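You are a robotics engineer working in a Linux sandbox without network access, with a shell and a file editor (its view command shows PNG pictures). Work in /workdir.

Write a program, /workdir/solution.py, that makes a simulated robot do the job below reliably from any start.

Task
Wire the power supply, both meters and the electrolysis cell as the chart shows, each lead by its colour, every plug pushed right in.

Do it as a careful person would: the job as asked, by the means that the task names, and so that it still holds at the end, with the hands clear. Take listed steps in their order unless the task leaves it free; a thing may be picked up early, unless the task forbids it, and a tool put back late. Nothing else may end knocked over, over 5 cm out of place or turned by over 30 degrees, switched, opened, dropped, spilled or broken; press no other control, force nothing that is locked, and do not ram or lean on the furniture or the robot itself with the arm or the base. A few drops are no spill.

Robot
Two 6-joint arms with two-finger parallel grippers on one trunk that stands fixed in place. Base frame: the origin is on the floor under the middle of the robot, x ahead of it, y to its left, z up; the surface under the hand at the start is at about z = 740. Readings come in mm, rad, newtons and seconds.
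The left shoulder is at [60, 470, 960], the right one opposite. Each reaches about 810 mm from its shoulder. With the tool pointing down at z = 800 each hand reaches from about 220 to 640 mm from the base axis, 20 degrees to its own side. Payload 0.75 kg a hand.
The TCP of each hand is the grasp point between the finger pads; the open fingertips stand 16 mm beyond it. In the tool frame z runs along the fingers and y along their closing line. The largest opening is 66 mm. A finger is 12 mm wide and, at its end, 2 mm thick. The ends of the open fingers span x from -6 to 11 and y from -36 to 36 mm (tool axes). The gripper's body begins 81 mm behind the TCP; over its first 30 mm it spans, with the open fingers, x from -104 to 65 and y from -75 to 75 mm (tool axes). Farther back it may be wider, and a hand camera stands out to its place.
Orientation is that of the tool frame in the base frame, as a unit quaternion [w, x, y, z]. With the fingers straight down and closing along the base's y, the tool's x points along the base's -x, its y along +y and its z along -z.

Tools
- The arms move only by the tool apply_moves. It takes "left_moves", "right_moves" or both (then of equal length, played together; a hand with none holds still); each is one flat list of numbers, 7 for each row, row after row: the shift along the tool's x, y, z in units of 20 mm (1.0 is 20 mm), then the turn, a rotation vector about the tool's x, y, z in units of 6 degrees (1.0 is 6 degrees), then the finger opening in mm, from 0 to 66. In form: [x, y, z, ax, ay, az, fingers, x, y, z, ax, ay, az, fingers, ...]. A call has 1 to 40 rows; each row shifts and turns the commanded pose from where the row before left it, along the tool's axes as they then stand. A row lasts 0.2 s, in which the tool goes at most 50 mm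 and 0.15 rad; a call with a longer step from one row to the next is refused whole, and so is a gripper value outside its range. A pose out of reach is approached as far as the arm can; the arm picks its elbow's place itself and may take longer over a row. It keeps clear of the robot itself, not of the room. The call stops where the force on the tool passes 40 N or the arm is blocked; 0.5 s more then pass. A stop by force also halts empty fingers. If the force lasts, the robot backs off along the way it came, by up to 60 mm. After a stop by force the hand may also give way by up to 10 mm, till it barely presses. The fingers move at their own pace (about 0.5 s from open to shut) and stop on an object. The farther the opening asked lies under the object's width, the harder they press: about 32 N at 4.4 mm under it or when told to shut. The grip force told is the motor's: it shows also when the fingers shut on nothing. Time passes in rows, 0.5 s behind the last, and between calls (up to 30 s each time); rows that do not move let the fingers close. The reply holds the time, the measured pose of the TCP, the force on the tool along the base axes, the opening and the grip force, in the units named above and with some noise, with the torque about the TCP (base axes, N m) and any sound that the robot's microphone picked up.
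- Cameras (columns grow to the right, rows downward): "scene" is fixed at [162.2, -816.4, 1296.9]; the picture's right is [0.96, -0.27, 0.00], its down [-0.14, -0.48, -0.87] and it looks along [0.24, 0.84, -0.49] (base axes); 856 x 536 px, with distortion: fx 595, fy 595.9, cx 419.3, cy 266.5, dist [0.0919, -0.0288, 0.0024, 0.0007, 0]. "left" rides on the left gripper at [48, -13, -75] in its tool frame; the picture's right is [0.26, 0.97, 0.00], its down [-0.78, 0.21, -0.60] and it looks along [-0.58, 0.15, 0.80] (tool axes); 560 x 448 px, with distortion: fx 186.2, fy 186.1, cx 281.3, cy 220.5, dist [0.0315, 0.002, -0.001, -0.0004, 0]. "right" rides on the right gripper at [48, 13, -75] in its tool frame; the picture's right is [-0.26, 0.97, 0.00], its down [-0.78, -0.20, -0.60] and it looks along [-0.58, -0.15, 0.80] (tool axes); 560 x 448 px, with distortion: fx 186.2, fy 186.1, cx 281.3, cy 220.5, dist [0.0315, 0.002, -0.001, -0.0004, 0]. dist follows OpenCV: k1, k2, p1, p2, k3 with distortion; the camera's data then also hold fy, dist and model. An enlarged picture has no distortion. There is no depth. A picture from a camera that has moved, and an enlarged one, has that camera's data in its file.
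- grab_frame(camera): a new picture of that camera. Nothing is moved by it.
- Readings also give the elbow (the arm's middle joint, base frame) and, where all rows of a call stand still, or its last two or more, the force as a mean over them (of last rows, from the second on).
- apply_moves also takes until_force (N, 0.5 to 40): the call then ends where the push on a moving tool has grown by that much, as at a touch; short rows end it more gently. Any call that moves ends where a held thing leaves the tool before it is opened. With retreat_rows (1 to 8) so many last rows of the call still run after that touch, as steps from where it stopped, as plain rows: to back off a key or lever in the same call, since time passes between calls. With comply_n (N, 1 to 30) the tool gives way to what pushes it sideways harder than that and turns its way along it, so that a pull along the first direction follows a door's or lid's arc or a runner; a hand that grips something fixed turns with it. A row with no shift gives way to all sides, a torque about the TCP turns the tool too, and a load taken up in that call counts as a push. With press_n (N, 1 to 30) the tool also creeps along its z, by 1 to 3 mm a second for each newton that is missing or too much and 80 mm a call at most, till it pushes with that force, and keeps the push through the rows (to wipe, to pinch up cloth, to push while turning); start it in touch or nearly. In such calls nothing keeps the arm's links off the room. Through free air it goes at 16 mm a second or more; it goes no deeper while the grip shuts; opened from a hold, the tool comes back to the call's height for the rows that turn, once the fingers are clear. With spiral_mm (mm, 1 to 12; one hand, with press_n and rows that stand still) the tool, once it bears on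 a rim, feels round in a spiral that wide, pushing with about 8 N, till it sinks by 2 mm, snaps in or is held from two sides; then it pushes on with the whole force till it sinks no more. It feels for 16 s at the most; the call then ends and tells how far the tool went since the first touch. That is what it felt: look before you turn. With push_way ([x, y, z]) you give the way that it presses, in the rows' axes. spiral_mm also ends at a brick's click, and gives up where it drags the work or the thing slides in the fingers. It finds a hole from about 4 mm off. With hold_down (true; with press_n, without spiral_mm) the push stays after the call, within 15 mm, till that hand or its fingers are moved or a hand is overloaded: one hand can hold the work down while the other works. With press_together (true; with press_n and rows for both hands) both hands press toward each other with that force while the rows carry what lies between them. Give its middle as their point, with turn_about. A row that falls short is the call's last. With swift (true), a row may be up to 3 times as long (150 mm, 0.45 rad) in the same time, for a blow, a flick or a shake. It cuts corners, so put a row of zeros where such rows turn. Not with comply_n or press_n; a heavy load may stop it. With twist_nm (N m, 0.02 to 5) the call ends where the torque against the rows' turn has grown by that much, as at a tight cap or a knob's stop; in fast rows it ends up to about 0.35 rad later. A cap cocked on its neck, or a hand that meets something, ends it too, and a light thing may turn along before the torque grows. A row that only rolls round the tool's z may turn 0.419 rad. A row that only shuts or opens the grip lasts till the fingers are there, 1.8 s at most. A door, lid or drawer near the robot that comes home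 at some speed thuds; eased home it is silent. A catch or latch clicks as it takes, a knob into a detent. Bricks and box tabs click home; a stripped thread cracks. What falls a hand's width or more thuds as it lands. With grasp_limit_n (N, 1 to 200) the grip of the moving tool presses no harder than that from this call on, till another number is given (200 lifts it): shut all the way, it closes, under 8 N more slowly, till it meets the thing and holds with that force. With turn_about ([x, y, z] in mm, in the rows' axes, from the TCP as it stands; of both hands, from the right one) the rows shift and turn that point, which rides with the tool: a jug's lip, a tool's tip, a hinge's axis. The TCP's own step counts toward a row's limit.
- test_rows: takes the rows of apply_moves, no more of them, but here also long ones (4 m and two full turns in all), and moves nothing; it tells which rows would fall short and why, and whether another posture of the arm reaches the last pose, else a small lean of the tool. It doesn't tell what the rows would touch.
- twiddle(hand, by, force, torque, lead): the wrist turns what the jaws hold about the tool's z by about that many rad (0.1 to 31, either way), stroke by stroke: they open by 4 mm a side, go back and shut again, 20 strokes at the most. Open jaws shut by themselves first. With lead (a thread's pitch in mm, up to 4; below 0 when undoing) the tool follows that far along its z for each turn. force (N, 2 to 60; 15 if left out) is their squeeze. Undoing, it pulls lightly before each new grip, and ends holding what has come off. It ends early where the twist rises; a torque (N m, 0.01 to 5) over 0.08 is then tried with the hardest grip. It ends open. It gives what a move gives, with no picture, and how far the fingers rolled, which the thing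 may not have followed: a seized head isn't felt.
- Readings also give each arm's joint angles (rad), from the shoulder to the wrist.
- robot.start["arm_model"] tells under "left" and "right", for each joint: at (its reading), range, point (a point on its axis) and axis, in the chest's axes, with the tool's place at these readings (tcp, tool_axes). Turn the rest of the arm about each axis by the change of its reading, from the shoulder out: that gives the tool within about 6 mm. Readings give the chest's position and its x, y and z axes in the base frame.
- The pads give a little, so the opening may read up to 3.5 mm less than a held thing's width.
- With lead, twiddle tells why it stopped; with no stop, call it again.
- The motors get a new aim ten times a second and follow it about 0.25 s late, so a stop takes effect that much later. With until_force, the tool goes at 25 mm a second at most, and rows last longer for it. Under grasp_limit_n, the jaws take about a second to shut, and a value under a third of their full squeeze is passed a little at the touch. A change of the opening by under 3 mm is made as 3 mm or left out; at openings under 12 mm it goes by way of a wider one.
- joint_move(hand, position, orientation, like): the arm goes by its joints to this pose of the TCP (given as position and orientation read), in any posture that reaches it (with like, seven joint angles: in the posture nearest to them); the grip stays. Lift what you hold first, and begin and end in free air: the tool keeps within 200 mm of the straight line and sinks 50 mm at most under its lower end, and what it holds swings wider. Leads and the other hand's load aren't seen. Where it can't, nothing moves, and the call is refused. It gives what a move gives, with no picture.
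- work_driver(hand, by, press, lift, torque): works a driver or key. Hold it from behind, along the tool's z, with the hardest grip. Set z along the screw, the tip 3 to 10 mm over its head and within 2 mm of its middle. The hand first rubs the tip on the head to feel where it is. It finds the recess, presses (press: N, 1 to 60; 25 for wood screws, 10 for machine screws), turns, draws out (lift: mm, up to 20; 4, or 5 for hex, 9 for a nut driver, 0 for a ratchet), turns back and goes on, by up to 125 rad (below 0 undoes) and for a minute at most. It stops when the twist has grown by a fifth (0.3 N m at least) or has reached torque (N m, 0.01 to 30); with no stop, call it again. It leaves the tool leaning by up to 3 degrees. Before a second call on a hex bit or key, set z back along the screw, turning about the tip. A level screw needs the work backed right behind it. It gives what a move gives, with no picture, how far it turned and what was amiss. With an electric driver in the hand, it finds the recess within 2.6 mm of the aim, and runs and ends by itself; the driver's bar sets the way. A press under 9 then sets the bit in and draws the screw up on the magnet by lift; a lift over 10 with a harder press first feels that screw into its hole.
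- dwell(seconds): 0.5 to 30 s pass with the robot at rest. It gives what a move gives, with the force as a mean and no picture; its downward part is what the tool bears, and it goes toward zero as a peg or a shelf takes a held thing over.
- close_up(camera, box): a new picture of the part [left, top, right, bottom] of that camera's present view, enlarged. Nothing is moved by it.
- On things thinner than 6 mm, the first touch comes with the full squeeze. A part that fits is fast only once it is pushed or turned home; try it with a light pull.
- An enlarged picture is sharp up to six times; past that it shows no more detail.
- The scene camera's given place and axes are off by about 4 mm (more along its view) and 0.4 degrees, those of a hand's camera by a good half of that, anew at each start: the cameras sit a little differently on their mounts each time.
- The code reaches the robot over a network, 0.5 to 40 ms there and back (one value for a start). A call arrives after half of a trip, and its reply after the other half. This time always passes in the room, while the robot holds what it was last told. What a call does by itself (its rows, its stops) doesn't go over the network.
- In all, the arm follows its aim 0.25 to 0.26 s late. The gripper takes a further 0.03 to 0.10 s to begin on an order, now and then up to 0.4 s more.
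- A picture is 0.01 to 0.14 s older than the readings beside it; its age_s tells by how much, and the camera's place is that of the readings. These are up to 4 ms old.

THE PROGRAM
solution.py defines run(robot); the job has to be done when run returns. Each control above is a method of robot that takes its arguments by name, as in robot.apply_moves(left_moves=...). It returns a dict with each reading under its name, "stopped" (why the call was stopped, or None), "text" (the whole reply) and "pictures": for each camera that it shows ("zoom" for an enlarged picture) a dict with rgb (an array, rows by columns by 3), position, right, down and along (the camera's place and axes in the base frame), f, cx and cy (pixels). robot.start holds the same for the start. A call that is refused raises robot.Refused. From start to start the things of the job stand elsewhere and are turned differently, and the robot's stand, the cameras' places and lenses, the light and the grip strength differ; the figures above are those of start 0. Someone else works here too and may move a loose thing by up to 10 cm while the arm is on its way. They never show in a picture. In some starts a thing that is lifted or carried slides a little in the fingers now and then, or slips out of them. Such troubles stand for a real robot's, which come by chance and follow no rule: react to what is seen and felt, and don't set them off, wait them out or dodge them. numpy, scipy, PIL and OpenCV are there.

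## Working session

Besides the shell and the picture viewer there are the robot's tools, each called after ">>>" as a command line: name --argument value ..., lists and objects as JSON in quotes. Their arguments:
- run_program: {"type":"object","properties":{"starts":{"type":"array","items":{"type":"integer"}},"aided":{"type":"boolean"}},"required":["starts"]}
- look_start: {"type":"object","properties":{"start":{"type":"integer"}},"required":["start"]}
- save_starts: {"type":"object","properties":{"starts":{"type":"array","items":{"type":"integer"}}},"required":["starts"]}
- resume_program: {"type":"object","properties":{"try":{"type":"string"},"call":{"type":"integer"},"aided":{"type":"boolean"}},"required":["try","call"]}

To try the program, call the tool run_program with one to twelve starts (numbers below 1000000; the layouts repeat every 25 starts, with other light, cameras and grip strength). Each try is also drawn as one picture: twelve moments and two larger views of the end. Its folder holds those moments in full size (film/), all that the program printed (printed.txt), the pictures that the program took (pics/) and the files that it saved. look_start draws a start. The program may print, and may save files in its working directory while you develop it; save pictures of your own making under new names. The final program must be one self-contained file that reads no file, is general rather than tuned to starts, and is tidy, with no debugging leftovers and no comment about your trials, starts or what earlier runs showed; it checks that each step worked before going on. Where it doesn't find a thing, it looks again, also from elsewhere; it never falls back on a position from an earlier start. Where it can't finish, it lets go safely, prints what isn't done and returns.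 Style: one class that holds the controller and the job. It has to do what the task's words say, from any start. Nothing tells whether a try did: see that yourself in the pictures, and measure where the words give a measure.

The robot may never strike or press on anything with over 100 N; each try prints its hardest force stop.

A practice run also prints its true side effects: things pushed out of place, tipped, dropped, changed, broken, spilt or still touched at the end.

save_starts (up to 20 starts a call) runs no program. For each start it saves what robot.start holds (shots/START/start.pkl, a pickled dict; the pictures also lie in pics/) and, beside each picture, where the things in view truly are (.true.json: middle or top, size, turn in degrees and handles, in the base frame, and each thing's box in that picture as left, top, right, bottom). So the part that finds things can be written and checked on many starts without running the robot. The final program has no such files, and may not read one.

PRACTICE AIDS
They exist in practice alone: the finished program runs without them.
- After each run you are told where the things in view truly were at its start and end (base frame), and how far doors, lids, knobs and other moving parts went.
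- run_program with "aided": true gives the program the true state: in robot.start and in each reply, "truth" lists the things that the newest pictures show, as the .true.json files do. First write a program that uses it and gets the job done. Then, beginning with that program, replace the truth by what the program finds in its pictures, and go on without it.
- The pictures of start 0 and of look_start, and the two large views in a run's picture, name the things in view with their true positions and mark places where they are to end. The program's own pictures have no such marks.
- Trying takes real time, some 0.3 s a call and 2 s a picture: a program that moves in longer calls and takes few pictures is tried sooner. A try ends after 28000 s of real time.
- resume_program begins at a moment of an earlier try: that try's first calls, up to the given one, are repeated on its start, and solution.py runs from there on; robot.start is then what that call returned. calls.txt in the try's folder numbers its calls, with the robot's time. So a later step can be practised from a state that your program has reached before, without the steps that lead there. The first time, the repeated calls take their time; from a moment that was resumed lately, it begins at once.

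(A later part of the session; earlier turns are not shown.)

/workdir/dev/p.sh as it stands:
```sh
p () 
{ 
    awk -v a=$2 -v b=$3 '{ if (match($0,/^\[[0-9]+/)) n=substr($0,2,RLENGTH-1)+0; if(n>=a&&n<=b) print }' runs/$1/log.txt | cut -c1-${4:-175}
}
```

```bash
cd /workdir && for s in 335 326; do echo == $s; grep -E "TROUBLE|take (left|right)|plan_relay|enter |END|retake" runs/035_start$s/log.txt | sed 's/  */ /g; s/np.int64//g' | cut -c1-140 | awk '!(/plan_relay/ && p) {print} {p=/take /}' ; done; grep sight_plugged runs/035_start335/log.txt | tail -10 | cut -c1-130
```

```text
== 335
[43 66s] plan_relay ('cell', 3) right (25, 0, 0, (0)) from [ 465.8 -270.4 745.9] h-15.3 p-0.2 to [ 446.2 -180.4 746. ] h0.0 p0.0
[62 95s] take right blue (25, 0, 0, (0)) width 10.4 grip 28.1 
[92 140s] take right green (25, 0, 0, 0) width 10.4 grip 29.7 
[127 176s] enter green ('voltmeter', 0) roll 0 tip [17. -4.8 -1.7]
[171 258s] take right black (25, 0, 0, 0) width 10.7 grip 33.0 
[257 341s] enter black ('cell', 2) roll 0 tip [15.9 0.4 1.1]
[309 448s] plan_relay ('cell', 1) right (48, -42, -16, (0)) from [510.1 47. 746. ] h63.5 p-0.0 to [467.2 -73.9 746. ] h0.0 p0.0
[312] TROUBLE the green plug can't be taken as planned
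[312 483s] plan_relay ('cell', 1) TANGLED left (38, -25, 0, (7)) from [487.2 42. 751.2] h46.7 p-15.3 to [467.2 72. 746. ] h0.0 p0.0
[315] TROUBLE the green plug can't be taken as planned
[315 496s] plan_relay ('cell', 1) TANGLED left (38, 0, -16, (-6)) from [494. 36.7 752.7] h45.1 p-24.8 to [467.2 81.7 746. ] h0.0 p0.0
[317] TROUBLE the green plug can't be taken as planned
[326 521s] plan_relay ('cell', 3) right (38, 0, 0, (0)) from [498.8 -84.6 745.9] h29.7 p-0.5 to [ 446.7 -159.6 746. ] h0.0 p0.0
[344 549s] take right blue (38, 0, 0, (0)) width 10.7 grip 30.2 
[390 627s] take right blue (20, 0, 0, 0) width 10.4 grip 28.9 
[418 654s] enter blue ('voltmeter', 1) roll 0 tip [16.4 0. -0.9]
[433 677s] plan_relay ('cell', 3) TANGLED right (25, 0, 0, (0)) from [ 438.3 -149.3 745.6] h23.5 p0.1 to [ 447. -179.3 746. ] h0.0 p0.0
[450 699s] take right blue (25, 0, 0, (0)) width 10.4 grip 29.1 
[484 749s] take right blue (20, 0, 0, 0) width 10.7 grip 28.3 
[484] TROUBLE the blue plug is held so that the hand would touch a device
[515 798s] take left red (20, 0, 0, 0) width 10.7 grip 29.1 
[655] TROUBLE the red plug didn't find its socket
[665 941s] plan_relay ('ammeter', 0) TANGLED left (25, 0, 0, (7)) from [460. 275.8 745.9] h12.2 p-0.3 to [447. 245.8 746. ] h0.0 p0.0
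[682 966s] take left red (25, 0, 0, (7)) width 10.7 grip 28.3 
[711 1013s] take left red (25, 0, 0, 0) width 10.7 grip 28.6 
[741 1043s] enter red ('ammeter', 0) roll 0 tip [16.5 -0.5 0.3]
[766 1078s] take left red (25, 0, 0, 0) width 10.7 grip 28.4 
[792 1104s] enter red ('supply', 1) roll 0 tip [15.8 0.3 -0.4]
[818 1139s] take left black (25, 0, 0, 0) width 10.7 grip 28.3 
[849 1169s] enter black ('supply', 0) roll 0 tip [15.2 -0.1 -0.3]
[875 1210s] take right yellow (25, 0, 0, 0) width 10.4 grip 29.1 
[906 1241s] enter yellow ('cell', 0) roll 0 tip [17. -0.5 -1.6]
[916 1258s] plan_relay ('cell', 1) TANGLED right (25, 0, 0, (0)) from [487.9 -8.8 745.9] h32.5 p-0.2 to [467. 21.2 746. ] h0.0 p0.0
[934 1287s] take right green (25, 0, 0, (0)) width 10.7 grip 29.0 
[964 1338s] take right green (25, 0, 0, 0) width 10.7 grip 29.0 
[996 1370s] enter green ('cell', 1) roll 0 tip [16.6 -0.2 -0.6]
[1022 1409s] take left yellow (25, 0, 0, 0) width 10.7 grip 29.1 
[1055 1445s] enter yellow ('ammeter', 1) roll 0 tip [16.3 0.2 0.1]
[1083 1499s] plan_relay ('cell', 3) right (12, 0, 0, (7)) from [ 412.2 -142.5 745.9] h45.4 p-0.1 to [ 446. -172.5 746. ] h0.0 p0.0
[1100 1525s] take right blue (12, 0, 0, (7)) width 10.7 grip 28.5 
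[1128 1570s] take right blue (20, 0, 0, 0) width 10.4 grip 29.1 
[1158 1600s] enter blue ('cell', 3) roll 0 tip [16.4 -0.2 -0.2]
END 10 calls 1196 real 1691
== 326
[43 66s] plan_relay ('cell', 2) right (25, 0, 0, (0)) from [ 450.2 -223.9 746.1] h3.2 p0.1 to [ 439. -268.9 746. ] h0.0 p0.0
[61 93s] take right black (25, 0, 0, (0)) width 10.5 grip 28.7 
[73 119s] plan_relay ('cell', 2) right (25, 0, 0, (0)) from [ 415.7 -248.4 745.9] h-8.5 p-0.2 to [ 439. -211.5 746. ] h0.0 p0.0
[90 143s] take right black (25, 0, 0, (0)) width 10.8 grip 28.8 
[121 195s] take right green (25, 0, 0, 0) width 10.5 grip 28.8 
[156 232s] enter green ('voltmeter', 0) roll 0 tip [16.6 -6.7 -0.8]
[186 276s] take left red (15, 0, 0, 0) width 10.5 grip 28.7 
[218 310s] enter red ('ammeter', 0) roll 0 tip [16.8 -0.9 0.2]
[243 346s] take left red (25, 0, 0, 0) width 10.5 grip 30.1 
[274 379s] enter red ('supply', 1) roll 0 tip [16.7 0.1 -0. ]
[311] TROUBLE the fingers didn't close on the plug alone
[319 447s] plan_relay ('supply', 0) TANGLED left (25, 0, 0, (7)) from [385.5 167.5 746. ] h10.3 p0.0 to [365.5 212.5 746. ] h0.0 p0.0
[335 469s] take left black (25, 0, 0, (7)) width 10.5 grip 29.2 
[366 520s] take left black (25, 0, 0, 0) width 10.5 grip 30.0 
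[397 551s] enter black ('supply', 0) roll 0 tip [16.2 -0.6 -1.2]
[426 591s] take right black (25, 0, 0, 0) width 10.5 grip 28.9 
[455 620s] enter black ('cell', 2) roll 0 tip [17. -5.8 0.8]
[481 656s] take right green (20, 0, 0, 0) width 10.8 grip 29.0 
[513 691s] enter green ('cell', 1) roll 0 tip [17. 0.6 -0.3]
[539 728s] take right blue (20, 0, 0, 0) width 10.5 grip 28.3 
[568 757s] enter blue ('cell', 3) roll 0 tip [15.9 0.2 0.5]
[594 794s] take right blue (20, 0, 0, 0) width 10.8 grip 29.4 
[624 825s] enter blue ('voltmeter', 1) roll 0 tip [16.3 0.1 -0.6]
[650 863s] take left yellow (25, 0, 0, 0) width 10.8 grip 28.5 
[689 907s] enter yellow ('cell', 0) roll 20 tip [16.5 0.5 1.3]
[700 926s] plan_relay ('ammeter', 1) TANGLED left (25, 0, 0, (0)) from [393.8 150.1 746.3] h58.5 p-0.2 to [373.8 120.1 746. ] h0.0 p0.0
[719 954s] take left yellow (25, 0, 0, (0)) width 11.2 grip 33.1 
[731 979s] plan_relay ('ammeter', 1) TANGLED left (25, 0, 0, (0)) from [382.5 133.9 745.5] h43.3 p-0.2 to [381.7 103.9 746. ] h0.0 p0.0
[749 1000s] take left yellow (25, 0, 0, (0)) width 10.5 grip 32.8 
[776 1041s] take left yellow (25, 0, 0, 0) width 10.5 grip 28.8 
[807 1072s] enter yellow ('ammeter', 1) roll 0 tip [16.8 0.8 -1.3]
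[822 1091s] retake left ('ammeter', 1)
[863 1148s] retake left ('ammeter', 1)
[884 1172s] retake left ('ammeter', 0)
[911 1208s] retake left ('ammeter', 0)
[938 1243s] retake left ('ammeter', 0)
END 10 calls 962 real 1242
[1166 1610s] sight_plugged blue ('voltmeter', 1) depth 15.7 true [525.0, -310.0, 775.0] h0 p0
[1169 1612s] sight_plugged green ('voltmeter', 0) depth 16.1 true [525.0, -262.0, 775.0] h0 p0
[1172 1617s] sight_plugged blue ('cell', 3) depth 16.0 true [525.0, -169.0, 775.0] h0 p0
[1175 1620s] sight_plugged black ('cell', 2) depth 15.9 true [525.0, -129.0, 775.0] h0 p0
[1178 1623s] sight_plugged green ('cell', 1) depth 15.5 true [525.0, -77.0, 775.0] h0 p0
[1181 1626s] sight_plugged yellow ('cell', 0) depth 15.4 true [525.0, -37.0, 775.0] h0 p0
[1185 1634s] sight_plugged yellow ('ammeter', 1) depth 16.7 true [525.0, 55.0, 775.0] h0 p1
[1188 1636s] sight_plugged red ('ammeter', 0) depth 15.9 true [525.0, 103.0, 775.0] h0 p0
[1191 1640s] sight_plugged red ('supply', 1) depth 16.0 true [520.0, 236.0, 775.0] h2 p0
[1194 1644s] sight_plugged black ('supply', 0) depth 16.4 true [519.0, 280.0, 775.0] h3 p0
```

View /workdir/runs/035_start335/film.png

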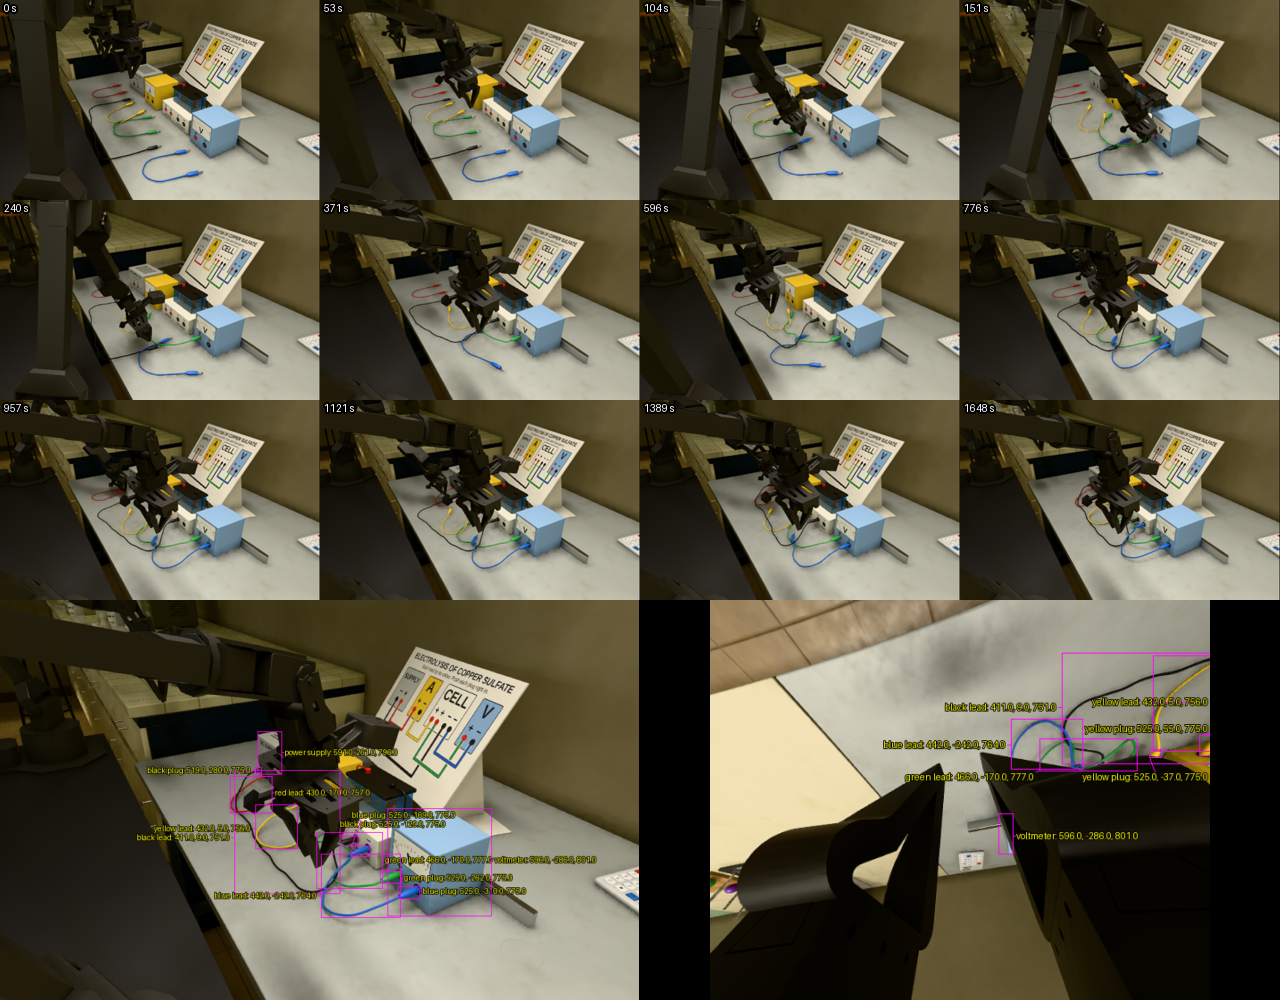

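```bash
cd /workdir; wc -l sol.py solution.py; . dev/p.sh; p 035_start335 515 655 150 | head -170
```

```text
  1633 sol.py
  1726 solution.py
  3359 total
[515 798s] sight_held [432.6 275.7 771.6] h-1.3 p0.0 true [432.0, 274.0, 774.0] h-2 p0 change [ 2.3  0.5 -0.3] [0.2 0.1 0.4] pad [ 2.5  0.  12.5]
[515 798s] take left red (20, 0, 0, 0) width 10.7 grip 29.1 
[517 804s] play tip [-26.8   1.   -0.3] h-0.1 F [-4.4, 5.1, 1.2] w 10.7 true [467.0, 104.0, 777.0] h0 p0 true [520.  79.] -1
[518 804s] sight_sockets [('amm', 0, 0.61)] moved [-0.2  0.1  0. ] hand [ 0.5 -0.5  1.7] now [521.6  81.4  -0.7] true [520.  79.] -1
[519 806s] play tip [-15.3   0.3   1.9] h-0.3 F [-5.3, 5.5, 1.5] w 10.7 true [477.0, 104.0, 777.0] h0 p0 true [520.  79.] -1
[520 806s] sight_held [479.5 106.1 776.9] h-0.3 p0.0 true [477.0, 104.0, 777.0] h0 p0 change [ 0.1  0.1 -0. ] [ 0.  -0.1  0. ] pad [ 2.7  0.5 13. ]
[521 806s] sight_sockets [('amm', 0, 0.54)] moved [ 0.1 -0.  -0. ] hand [-0.1  0.1 -0. ] now [521.6  81.4  -0.7] true [520.  79.] -1
[522 807s] play tip [-13.    0.8   1. ] h-0.3 F [-4.9, 5.0, 1.0] w 10.7 true [480.0, 104.0, 776.0] h0 p0 true [520.  79.] -1
[523 807s] play tip [-10.2  -0.5   1.1] h-0.3 F [-4.7, 5.5, 1.1] w 10.7 true [483.0, 103.0, 776.0] h0 p0 true [520.  79.] -1
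[524 808s] play tip [-7.7  0.1  0.9] h-0.3 F [-4.5, 6.2, 0.5] w 10.7 true [486.0, 103.0, 776.0] h0 p0 true [520.  79.] -1
[525 809s] play tip [-5.7  0.8  0.6] h-0.3 F [-5.5, 5.4, 2.0] w 10.7 true [488.0, 104.0, 776.0] h0 p0 true [520.  79.] -1
[526 809s] sight_sockets [('amm', 0, 0.54)] moved [-0. -0. -0.] hand [0.1 0.1 0. ] now [521.6  81.3  -0.7] true [520.  79.] -1
[527 810s] play tip [-3.6 -0.1  0.4] h-0.4 F [-5.9, 4.9, 1.2] w 10.7 true [490.0, 103.0, 775.0] h0 p0 true [520.  79.] -1
[528 810s] play tip [-1.7  0.3  1.5] h-0.4 F [-5.1, 5.6, 0.6] w 10.7 true [492.0, 103.0, 776.0] h0 p0 true [520.  79.] -1
[529 811s] play tip [0.9 0.4 1.1] h-0.4 F [-4.8, 5.5, 1.5] w 10.7 true [494.0, 103.0, 776.0] h0 p0 true [520.  79.] -1
[530 812s] play tip [2.6 0.3 0. ] h-0.5 F [-5.3, 5.5, 0.2] w 10.7 true [496.0, 103.0, 775.0] h0 p0 true [520.  79.] -1
[531 812s] play tip [ 2.8  0.3 -0.2] h-0.4 F [-6.6, 6.9, 0.9] w 10.7 true [496.0, 103.0, 775.0] h0 p0 true [520.  79.] -1
[532 813s] play tip [ 3.2 -0.1 -0.3] h-0.4 F [-7.6, 6.5, 1.6] w 10.7 true [497.0, 103.0, 775.0] h0 p0 true [520.  79.] -1
[533 814s] play tip [ 3.7 -0.  -0.2] h-0.4 F [-8.4, 8.3, 0.4] w 10.7 true [497.0, 103.0, 775.0] h0 p0 true [520.  79.] -1
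[534 815s] play tip [ 4.3  0.1 -0.4] h-0.6 F [-9.7, 7.1, -0.1] w 10.7 true [498.0, 103.0, 775.0] h0 p0 true [520.  79.] -1
[535 815s] sight_sockets [('amm', 0, 0.47)] moved [ 0.1  0.  -0. ] hand [-0. -0.  0.] now [521.7  81.3  -0.7] true [520.  79.] -1
[536 816s] play tip [13.2  8.6  0. ] h0.5 F [-7.6, 7.1, 1.3] w 10.7 true [507.0, 111.0, 775.0] h1 p1 true [524.2  87.2] -5
[537 818s] play tip [15.5  7.1 -0.4] h-0.9 F [-3.0, -0.4, 1.2] w 10.7 true [509.0, 110.0, 775.0] h0 p1 true [527.2  86.2] -5
[538 819s] play tip [16.3  6.9 -0.4] h-0.0 F [-8.6, 5.9, 1.1] w 10.7 true [510.0, 110.0, 775.0] h1 p1 true [527.2  86.2] -5
[539 821s] play tip [20.7  8.3 -0. ] h-0.2 F [-5.4, 2.6, -1.3] w 10.7 true [514.0, 111.0, 775.0] h0 p1 true [531.2  87.2] -5
[540 822s] play tip [20.7  7.5 -0.1] h-0.3 F [-11.7, 8.3, 0.2] w 10.7 true [514.0, 110.0, 775.0] h0 p1 true [531.2  87.2] -5
[541 823s] play tip [20.6  7.7 -0.1] h-0.3 F [-1.6, 2.5, -2.4] w 10.7 true [514.0, 110.0, 775.0] h0 p0 true [531.2  87.2] -5
[541 823s] push light('ammeter', 0) calls 6 snapped False
[542 823s] sight_sockets NONE [('ammeter', 0)] moved [0. 0. 0.] hand [0. 0. 0.] now [530.5  81.2   0. ] true [531.2  87.2] -5
[543 826s] play tip [-10.2   1.3  -3.6] h0.4 F [6.3, -7.4, -2.9] w 10.7 true [492.0, 104.0, 772.0] h1 p0 true [530.2  87.2] -5
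[544 829s] play tip [-26.8  -1.6  -1.4] h0.4 F [-3.8, 4.6, 1.1] w 10.7 true [475.0, 101.0, 774.0] h1 p0 true [530.2  87.2] -5
[545 829s] sight_sockets [('amm', 0, 1.0)] moved [ 2.8  4.1 -0.5] hand [-0.1 -1.7 -0.3] now [533.4  85.3  -0.5] true [530.2  87.2] -5
[546 831s] play tip [-14.3  -1.3   1.1] h0.1 F [-4.5, 4.1, 0.8] w 10.7 true [491.0, 107.0, 777.0] h2 p0 true [530.2  87.2] -5
[547 831s] sight_held [492.4 107.9 776.3] h0.2 p-0.3 true [491.0, 107.0, 777.0] h2 p0 change [-0.2 -0.2  0. ] [-0.  -0.1 -0. ] pad [ 2.7  0.5 13. ]
[548 831s] sight_sockets [('amm', 0, 0.68)] moved [0.1 0.1 0. ] hand [-0.1 -0.3  0.1] now [533.5  85.4  -0.4] true [530.2  87.2] -5
[549 832s] play tip [-12.5   0.1   0.7] h0.3 F [-6.4, 5.0, 1.3] w 10.7 true [493.0, 109.0, 776.0] h2 p0 true [530.2  87.2] -5
[550 833s] play tip [-10.1   0.2   1. ] h0.3 F [-4.8, 5.1, 1.5] w 10.7 true [495.0, 109.0, 776.0] h2 p0 true [530.2  87.2] -5
[551 834s] play tip [-8.   1.9  0.6] h0.3 F [-4.5, 5.1, 0.6] w 10.7 true [497.0, 111.0, 776.0] h2 p0 true [530.2  87.2] -5
[552 834s] play tip [-5.2 -0.2  1.1] h0.2 F [-5.7, 5.1, 2.0] w 10.7 true [500.0, 109.0, 776.0] h2 p0 true [530.2  87.2] -5
[553 834s] sight_sockets [('amm', 0, 0.6)] moved [0.2 0.1 0. ] hand [-0.2 -0.2 -0.2] now [533.6  85.5  -0.4] true [530.2  87.2] -5
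[554 835s] play tip [-3.9 -0.2  1.3] h0.3 F [-5.9, 5.5, 0.8] w 10.7 true [502.0, 109.0, 777.0] h2 p0 true [530.2  87.2] -5
[555 836s] play tip [-1.7  0.1  0.9] h0.3 F [-5.9, 5.0, -0.1] w 10.7 true [504.0, 110.0, 776.0] h2 p0 true [530.2  87.2] -5
[556 837s] play tip [1.2 0.2 0.1] h0.3 F [-5.8, 5.6, 2.2] w 10.7 true [507.0, 110.0, 776.0] h2 p0 true [530.2  87.2] -5
[557 837s] play tip [ 1.9  0.4 -0.2] h0.4 F [-6.1, 6.6, 1.0] w 10.7 true [507.0, 110.0, 775.0] h2 p0 true [530.2  87.2] -5
[558 838s] play tip [ 2.9  0.2 -0.2] h0.4 F [-8.5, 5.6, 1.6] w 10.7 true [508.0, 110.0, 775.0] h2 p-1 true [530.2  87.2] -5
[559 839s] play tip [ 3.2  0.3 -0.3] h0.6 F [-9.7, 9.2, 2.2] w 10.7 true [509.0, 110.0, 775.0] h3 p-1 true [530.2  87.2] -5
[560 840s] play tip [ 3.2  0.4 -0.5] h0.8 F [-12.0, 9.7, 2.7] w 10.7 true [509.0, 110.0, 775.0] h3 p-1 true [530.2  87.2] -5
[561 840s] sight_sockets [('amm', 0, 0.49)] moved [-0.2  0.3  0. ] hand [-0.1 -0.3  0.3] now [533.4  85.9  -0.4] true [530.2  87.2] -5
[562 841s] play tip [ 6.1 -1.1 -0.4] h0.3 F [-4.0, 0.1, 3.7] w 10.7 true [511.0, 109.0, 775.0] h2 p0 true [532.2  87.2] -5
[563 843s] play tip [ 6.1 -1.2 -0.4] h0.1 F [-5.6, 1.6, 3.0] w 10.7 true [511.0, 109.0, 775.0] h2 p0 true [532.2  87.2] -5
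[564 844s] play tip [ 6.6 -1.2 -0.2] h0.4 F [-12.9, 6.4, 3.3] w 10.7 true [512.0, 109.0, 775.0] h3 p1 true [532.2  87.2] -5
[565 845s] play tip [ 5.5 -1.  -0.3] h0.8 F [-5.1, 6.1, -1.3] w 10.7 true [511.0, 109.0, 775.0] h3 p0 true [532.1  86.2] -4
[565 845s] push light('ammeter', 0) calls 4 snapped False
[566 845s] sight_sockets [('amm', 0, 0.46)] moved [ 1.4 -0.1 -0.1] hand [ 0.   0.  -0.3] now [535.   84.9  -0.1] true [532.1  86.2] -4
[566 845s] learn_from_rim depth 4.1 nearer 0.062
[567 847s] play tip [-8.7  0.1 -4.2] h0.4 F [5.8, -7.0, -3.2] w 10.7 true [501.0, 110.0, 769.0] h2 p0 true [532.1  86.2] -4
[568 850s] play tip [-27.3  -0.9  -2.7] h0.5 F [-4.5, 5.3, 0.6] w 10.7 true [482.0, 109.0, 770.0] h2 p0 true [532.1  86.2] -4
[569 850s] sight_sockets [('amm', 0, 0.62)] moved [0.  0.1 0.1] hand [-0.   0.3  0.2] now [535.  85.   0.] true [532.1  86.2] -4
[570 852s] play tip [-16.2  -1.    1.2] h0.4 F [-4.8, 5.4, 0.8] w 10.7 true [494.0, 108.0, 774.0] h2 p0 true [532.1  86.2] -4
[571 852s] sight_held [491.7 107.9 776.5] h0.5 p0.1 true [494.0, 108.0, 774.0] h2 p0 change [ 0.1  0.1 -0.2] [-0.  -0.3 -0.1] pad [ 2.7  0.5 13. ]
[572 852s] sight_sockets [('amm', 0, 0.67)] moved [0.1 0.1 0. ] hand [-0.1 -0.3  0. ] now [535.2  85.1   0. ] true [532.1  86.2] -4
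[573 853s] play tip [-14.    0.    1.9] h0.6 F [-4.7, 5.6, 1.2] w 10.7 true [496.0, 110.0, 774.0] h2 p0 true [532.1  86.2] -4
[574 853s] play tip [-11.    1.6   3.1] h0.7 F [-5.9, 4.7, 2.1] w 10.7 true [499.0, 111.0, 775.0] h2 p0 true [532.1  86.2] -4
[575 854s] play tip [-8.8  0.3  1.7] h0.7 F [-6.2, 5.3, 1.5] w 10.7 true [502.0, 110.0, 774.0] h2 p0 true [532.1  86.2] -4
[576 855s] play tip [-5.5  1.   1.8] h0.6 F [-5.5, 6.0, 1.3] w 10.7 true [505.0, 110.0, 774.0] h2 p0 true [532.1  86.2] -4
[577 855s] sight_sockets [('amm', 0, 0.51)] moved [0.  0.1 0. ] hand [-0.  -0.2  0. ] now [535.2  85.2   0. ] true [532.1  86.2] -4
[578 856s] play tip [-3.4 -0.6  1.8] h0.6 F [-6.7, 5.2, 0.8] w 10.7 true [507.0, 109.0, 774.0] h2 p0 true [532.1  86.2] -4
[579 856s] play tip [-1.7 -0.6  2.4] h0.6 F [-5.7, 6.6, 0.6] w 10.7 true [509.0, 109.0, 775.0] h2 p0 true [532.1  86.2] -4
[580 857s] play tip [-0.7 -0.6  2.7] h0.4 F [-6.4, 6.1, 1.4] w 10.7 true [510.0, 109.0, 775.0] h2 p0 true [532.2  87.2] -5
[581 858s] play tip [-0.3 -0.7  2.6] h0.8 F [-10.9, 7.5, 4.4] w 10.7 true [510.0, 109.0, 775.0] h2 p0 true [532.2  87.2] -5
[582 858s] play tip [-0.2 -0.8  2.6] h0.6 F [-11.5, 9.5, 4.9] w 10.7 true [510.0, 109.0, 775.0] h2 p0 true [532.2  87.2] -5
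[583 859s] play tip [-0.1 -0.8  2.6] h0.6 F [-11.6, 8.4, 6.0] w 10.7 true [510.0, 109.0, 775.0] h2 p0 true [532.2  87.2] -5
[584 859s] sight_sockets [('amm', 0, 0.49)] moved [ 0.1  0.1 -0. ] hand [-0.1 -0.1  0.3] now [535.3  85.3   0. ] true [532.2  87.2] -5
[585 861s] play tip [ 1.4 -1.5  1.7] h0.7 F [-4.0, -1.4, 3.9] w 10.7 true [512.0, 109.0, 774.0] h2 p2 true [532.1  85.2] -4
[586 862s] play tip [ 2.3 -2.8  1.8] h0.3 F [-11.4, 3.8, 3.9] w 10.4 true [513.0, 107.0, 774.0] h2 p2 true [533.1  84.1] -3
[587 863s] play tip [ 2.3 -2.6  1.9] h0.4 F [-1.9, 3.0, 0.2] w 10.4 true [513.0, 107.0, 774.0] h2 p3 true [533.1  84.1] -3
[587 863s] push light('ammeter', 0) calls 3 snapped False
[588 863s] sight_sockets [('amm', 0, 0.51)] moved [ 0.3 -1.5 -0. ] hand [-0.   0.2  0.1] now [535.6  83.7   0. ] true [533.1  84.1] -3
[588 863s] learn_from_rim depth 1.9 nearer 0.083
[589 865s] play tip [-8.4 -1.  -0.8] h0.3 F [5.2, -6.0, -1.9] w 10.4 true [504.0, 108.0, 770.0] h2 p2 true [533.1  84.1] -3
[590 868s] play tip [-25.2  -3.3   1.5] h0.4 F [-4.9, 4.4, 2.0] w 10.4 true [487.0, 105.0, 772.0] h2 p2 true [533.1  84.1] -3
[591 868s] sight_sockets [('amm', 0, 0.75)] moved [0. 0. 0.] hand [-0.1  0.2 -0. ] now [535.6  83.8   0. ] true [533.1  84.1] -3
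[592 870s] play tip [-14.9   1.    0.8] h0.5 F [-5.2, 5.3, 1.0] w 10.4 true [498.0, 109.0, 772.0] h2 p2 true [533.1  84.1] -3
[593 870s] sight_held [492.8 108.3 776.7] h0.7 p0.8 true [498.0, 109.0, 772.0] h2 p2 change [ 0.6 -0.2 -1. ] [-0.1 -1.2 -0.2] pad [ 2.7  0.5 13. ]
[594 870s] sight_sockets [('amm', 0, 0.53)] moved [ 0. -0. -0.] hand [-0.   0.   0.1] now [535.6  83.8   0. ] true [533.1  84.1] -3
[595 871s] play tip [-15.    0.2   2.1] h0.6 F [-5.4, 5.8, 0.4] w 10.4 true [499.0, 109.0, 771.0] h1 p2 true [533.1  84.1] -3
[596 872s] play tip [-11.2   1.4   1. ] h0.6 F [-6.1, 5.2, 1.4] w 10.4 true [502.0, 110.0, 770.0] h1 p2 true [533.1  84.1] -3
[597 872s] play tip [-8.6  1.7  0.2] h0.6 F [-5.7, 5.8, 0.7] w 10.4 true [505.0, 110.0, 770.0] h1 p2 true [533.1  84.1] -3
[598 873s] play tip [-6.   1.4  0.6] h0.6 F [-5.7, 5.5, 0.4] w 10.4 true [508.0, 110.0, 770.0] h1 p2 true [533.1  84.1] -3
[599 874s] play tip [-6.   1.1  0.5] h0.6 F [-7.5, 5.8, 1.3] w 10.4 true [508.0, 110.0, 770.0] h1 p2 true [533.1  84.1] -3
[600 874s] sight_sockets [('amm', 0, 0.56)] moved [-0. -0. -0.] hand [ 0.  0. -0.] now [535.6  83.8   0. ] true [533.1  84.1] -3
[601 875s] play tip [-6.2  0.6 -0. ] h0.6 F [-7.4, 6.3, 0.8] w 10.4 true [507.0, 109.0, 770.0] h1 p2 true [533.1  84.1] -3
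[602 876s] play tip [-6.2 -0.  -0.4] h0.3 F [-9.3, 6.5, 1.8] w 10.4 true [507.0, 109.0, 769.0] h1 p2 true [533.1  84.1] -3
[603 876s] play tip [-5.8 -0.4 -0.6] h0.2 F [-11.0, 7.8, 1.9] w 10.4 true [508.0, 108.0, 769.0] h1 p1 true [533.1  84.1] -3
[604 876s] sight_sockets [('amm', 0, 0.58)] moved [-0.2  0.  -0. ] hand [-0.  -0.   0.1] now [535.4  83.8   0. ] true [533.1  84.1] -3
[605 878s] play tip [-5.6 -0.5 -0.6] h0.5 F [-9.3, 4.6, 2.8] w 10.4 true [508.0, 108.0, 769.0] h1 p1 true [533.1  84.1] -3
[606 879s] play tip [-5.5 -0.7 -0.8] h0.5 F [-12.2, 5.3, 2.6] w 10.4 true [508.0, 108.0, 769.0] h1 p1 true [533.1  84.1] -3
[607 880s] play tip [-6.  -0.6 -0.2] h0.9 F [-4.8, 5.6, 1.0] w 10.4 true [507.0, 108.0, 770.0] h2 p1 true [533.1  84.1] -3
[607 880s] push light('ammeter', 0) calls 3 snapped False
[608 880s] sight_sockets [('amm', 0, 0.61)] moved [ 0.2  0.5 -0. ] hand [-0.  -0.1  0. ] now [535.7  84.3   0. ] true [533.1  84.1] -3
[608 880s] learn_from_rim depth -6.3 nearer 0.011
[609 882s] play tip [-9.4  0.1 -3.7] h0.5 F [7.1, -7.2, -3.1] w 10.4 true [499.0, 108.0, 771.0] h1 p1 true [533.1  84.1] -3
[610 885s] play tip [-26.6  -3.3  -1.3] h0.4 F [-4.1, 4.4, 0.3] w 10.7 true [482.0, 105.0, 773.0] h1 p1 true [533.1  84.1] -3
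[611 885s] sight_sockets [('amm', 0, 0.78)] moved [0. 0. 0.] hand [-0.   0.3  0.1] now [535.7  84.3   0. ] true [533.1  84.1] -3
[612 887s] play tip [-14.9   0.6   0.1] h0.6 F [-6.5, 6.3, 1.2] w 10.7 true [494.0, 108.0, 775.0] h1 p1 true [533.1  84.1] -3
[613 887s] sight_held [494.5 108.8 775. ] h0.4 p0.2 true [494.0, 108.0, 775.0] h1 p1 change [-0.6  0.2  0.4] [ 0.  -0.4  0.1] pad [ 2.7  0.5 13. ]
[614 887s] sight_sockets [('amm', 0, 0.58)] moved [-0.  0.  0.] hand [ 0.  -0.1 -0.1] now [535.7  84.3   0.1] true [533.1  84.1] -3
[615 888s] play tip [-12.1  -0.2   0. ] h0.4 F [-6.2, 4.9, 2.5] w 10.7 true [496.0, 107.0, 774.0] h1 p1 true [533.1  84.1] -3
[616 888s] play tip [-9.6  0.1 -0.4] h0.3 F [-6.1, 5.7, 0.8] w 10.7 true [498.0, 108.0, 774.0] h1 p1 true [533.1  84.1] -3
[617 889s] play tip [-6.9  0.2  0.2] h0.3 F [-5.9, 5.2, 1.9] w 10.7 true [501.0, 108.0, 775.0] h1 p1 true [533.1  84.1] -3
[618 890s] play tip [-4.5  0.4  0.4] h0.4 F [-5.7, 5.8, 1.8] w 10.7 true [503.0, 108.0, 775.0] h1 p1 true [533.1  84.1] -3
[619 890s] sight_sockets [('amm', 0, 0.61)] moved [-0.1 -0.   0. ] hand [0.2 0.  0.3] now [535.6  84.3   0.1] true [533.1  84.1] -3
[620 891s] play tip [-2.6 -0.8  0.6] h0.4 F [-5.4, 6.0, 0.9] w 10.7 true [505.0, 107.0, 775.0] h1 p1 true [533.1  84.1] -3
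[621 892s] play tip [-1.2 -0.5  0.5] h0.2 F [-5.3, 5.7, 1.2] w 10.7 true [507.0, 107.0, 775.0] h1 p1 true [533.1  84.1] -3
[622 892s] play tip [1.  0.8 0.1] h0.2 F [-6.2, 4.8, 1.3] w 10.7 true [509.0, 109.0, 774.0] h1 p1 true [533.1  84.1] -3
[623 893s] play tip [ 2.7 -0.1  0.1] h0.3 F [-7.2, 6.8, 2.6] w 10.7 true [511.0, 108.0, 774.0] h1 p1 true [533.1  84.1] -3
[624 894s] play tip [ 3.1 -0.1  0.1] h0.3 F [-9.5, 8.2, 4.7] w 10.7 true [511.0, 108.0, 774.0] h1 p1 true [533.1  84.1] -3
[625 894s] play tip [ 3.7 -0.4 -0.7] h0.5 F [-14.1, 10.5, 6.6] w 10.7 true [511.0, 107.0, 774.0] h1 p2 true [533.1  84.1] -3
[626 895s] play tip [ 3.8 -0.5 -2.1] h0.6 F [-14.9, 9.8, 5.8] w 10.7 true [512.0, 107.0, 773.0] h1 p5 true [533.1  84.1] -3
[627 895s] sight_sockets [('amm', 0, 0.57)] moved [ 0.2  0.1 -0. ] hand [-0.  -0.1  0.1] now [535.8  84.4   0.1] true [533.1  84.1] -3
[628 897s] play tip [ 3.7 -1.  -2.2] h0.8 F [-11.9, 7.4, 0.9] w 10.7 true [512.0, 107.0, 773.0] h1 p6 true [533.1  84.1] -3
[629 898s] play tip [ 4.9 -2.5 -1.9] h0.0 F [-7.8, 2.7, 1.3] w 10.7 true [513.0, 106.0, 772.0] h0 p6 true [534.   82.1] -2
[630 899s] play tip [ 4.1 -2.  -2.2] h0.3 F [-7.4, 7.2, -2.0] w 10.7 true [512.0, 106.0, 773.0] h0 p5 true [534.   82.1] -2
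[630 899s] push light('ammeter', 0) calls 3 snapped False
[631 899s] sight_sockets [('amm', 0, 0.5)] moved [ 1.  -1.5 -0. ] hand [ 0.   0.2 -0.1] now [536.7  82.9   0. ] true [534.   82.1] -2
[631 899s] learn_from_rim depth 3.1 nearer 0.045
[632 901s] play tip [-7.7  2.  -2.6] h0.3 F [7.4, -7.5, -3.6] w 10.7 true [504.0, 109.0, 770.0] h0 p6 true [534.   82.1] -2
[633 904s] play tip [-24.9  -2.5   0.2] h0.4 F [-6.1, 5.5, 1.9] w 10.7 true [486.0, 104.0, 773.0] h0 p5 true [534.   82.1] -2
[634 904s] sight_sockets [('amm', 0, 0.75)] moved [-0.2 -0.   0. ] hand [0.1 0.1 0.1] now [536.5  82.9   0. ] true [534.   82.1] -2
[635 906s] play tip [-15.2   0.5   1. ] h0.3 F [-5.4, 5.1, 2.0] w 10.7 true [496.0, 107.0, 773.0] h0 p6 true [534.   82.1] -2
[636 906s] sight_held [493.1 107.  777.1] h0.7 p2.1 true [496.0, 107.0, 773.0] h0 p6 change [ 0.9 -0.3 -1.4] [-0.1 -2.2 -0.3] pad [ 2.7  0.5 13. ]
[637 908s] play tip [-16.3   0.3   2.2] h0.5 F [-5.8, 4.3, 1.5] w 10.7 true [496.0, 107.0, 773.0] h0 p3 true [534.   82.1] -2
[638 908s] sight_held [493.7 107.1 776.8] h0.4 p0.5 true [496.0, 107.0, 773.0] h0 p3 change [-0.2  0.   0.6] [ 0.  -0.7  0. ] pad [ 2.7  0.5 13. ]
[639 908s] sight_sockets [('amm', 0, 0.53)] moved [-0.  0.  0.] hand [ 0.  -0.1  0.2] now [536.5  83.    0. ] true [534.   82.1] -2
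[640 909s] play tip [-14.   -0.9   1.9] h0.4 F [-5.9, 5.3, 1.7] w 10.7 true [498.0, 106.0, 773.0] h0 p3 true [534.   82.1] -2
[641 910s] play tip [-11.   -1.9   1.4] h0.3 F [-6.8, 5.8, 1.1] w 10.7 true [501.0, 105.0, 773.0] h0 p3 true [534.   82.1] -2
[642 911s] play tip [-8.8 -1.1  0.7] h0.3 F [-5.8, 6.1, 1.5] w 10.7 true [503.0, 106.0, 772.0] h0 p3 true [534.   82.1] -2
[643 912s] play tip [-5.6 -1.1  0.1] h0.3 F [-6.4, 6.0, 0.3] w 10.7 true [506.0, 106.0, 771.0] h0 p3 true [534.   82.1] -2
[644 912s] sight_sockets [('amm', 0, 0.67)] moved [ 0. -0. -0.] hand [-0.1  0.1 -0.2] now [536.6  82.9   0. ] true [534.   82.1] -2
[645 912s] play tip [-3.9 -0.7  1. ] h0.2 F [-6.0, 6.8, 0.8] w 10.7 true [508.0, 106.0, 773.0] h0 p3 true [534.   82.1] -2
[646 913s] play tip [-3.3 -1.1  0.8] h0.4 F [-8.8, 7.0, 1.8] w 10.7 true [509.0, 105.0, 772.0] h0 p3 true [534.   82.1] -2
[647 914s] play tip [-3.2 -1.2  0.9] h0.4 F [-10.2, 8.3, 3.5] w 10.7 true [509.0, 105.0, 772.0] h0 p3 true [534.   82.1] -2
[648 914s] play tip [-3.2 -1.2  0.8] h0.6 F [-11.7, 8.8, 3.7] w 10.7 true [509.0, 105.0, 772.0] h0 p3 true [534.   82.1] -2
[649 914s] sight_sockets [('amm', 0, 0.62)] moved [ 0.1  0.1 -0. ] hand [-0.1 -0.1  0.3] now [536.7  83.    0. ] true [534.   82.1] -2
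[650 916s] play tip [-2.9 -1.3  1.5] h0.4 F [-11.7, 5.8, 3.3] w 10.7 true [509.0, 106.0, 773.0] h0 p3 true [534.   82.1] -2
[651 918s] play tip [ 1.1 -1.1  2. ] h0.2 F [-10.1, 4.9, 4.6] w 10.7 true [513.0, 106.0, 773.0] h0 p4 true [534.   82.1] -2
[652 919s] play tip [ 1.9 -3.   0.7] h0.1 F [-13.2, 6.7, 5.7] w 10.7 true [514.0, 104.0, 772.0] h0 p6 true [535.  80.] -1
[653 920s] play tip [ 0.9 -2.7  0.7] h0.6 F [-7.2, 7.5, -2.0] w 10.7 true [513.0, 104.0, 773.0] h0 p6 true [535.  80.] -1
[653 920s] push light('ammeter', 0) calls 4 snapped False
[654 920s] sight_sockets [('amm', 0, 0.56)] moved [ 0.6 -1.2 -0. ] hand [-0.   0.2  0.3] now [537.2  81.8  -0. ] true [535.  80.] -1
[654 920s] learn_from_rim depth 0.3 nearer 0.048
[655 922s] play tip [-9.5 -0.8 -5.2] h0.5 F [7.5, -7.6, -3.4] w 10.7 true [504.0, 105.0, 767.0] h0 p6 true [535.  80.] -1
[655] TROUBLE the red plug didn't find its socket
```

```bash
cd /workdir; cp sol.py solution.py; cp sol.py dev/sol_035.py; python3 -c "import ast;ast.parse(open('solution.py').read())"; grep -n "truth\|open(" solution.py | head
```

```text
(no output)
```

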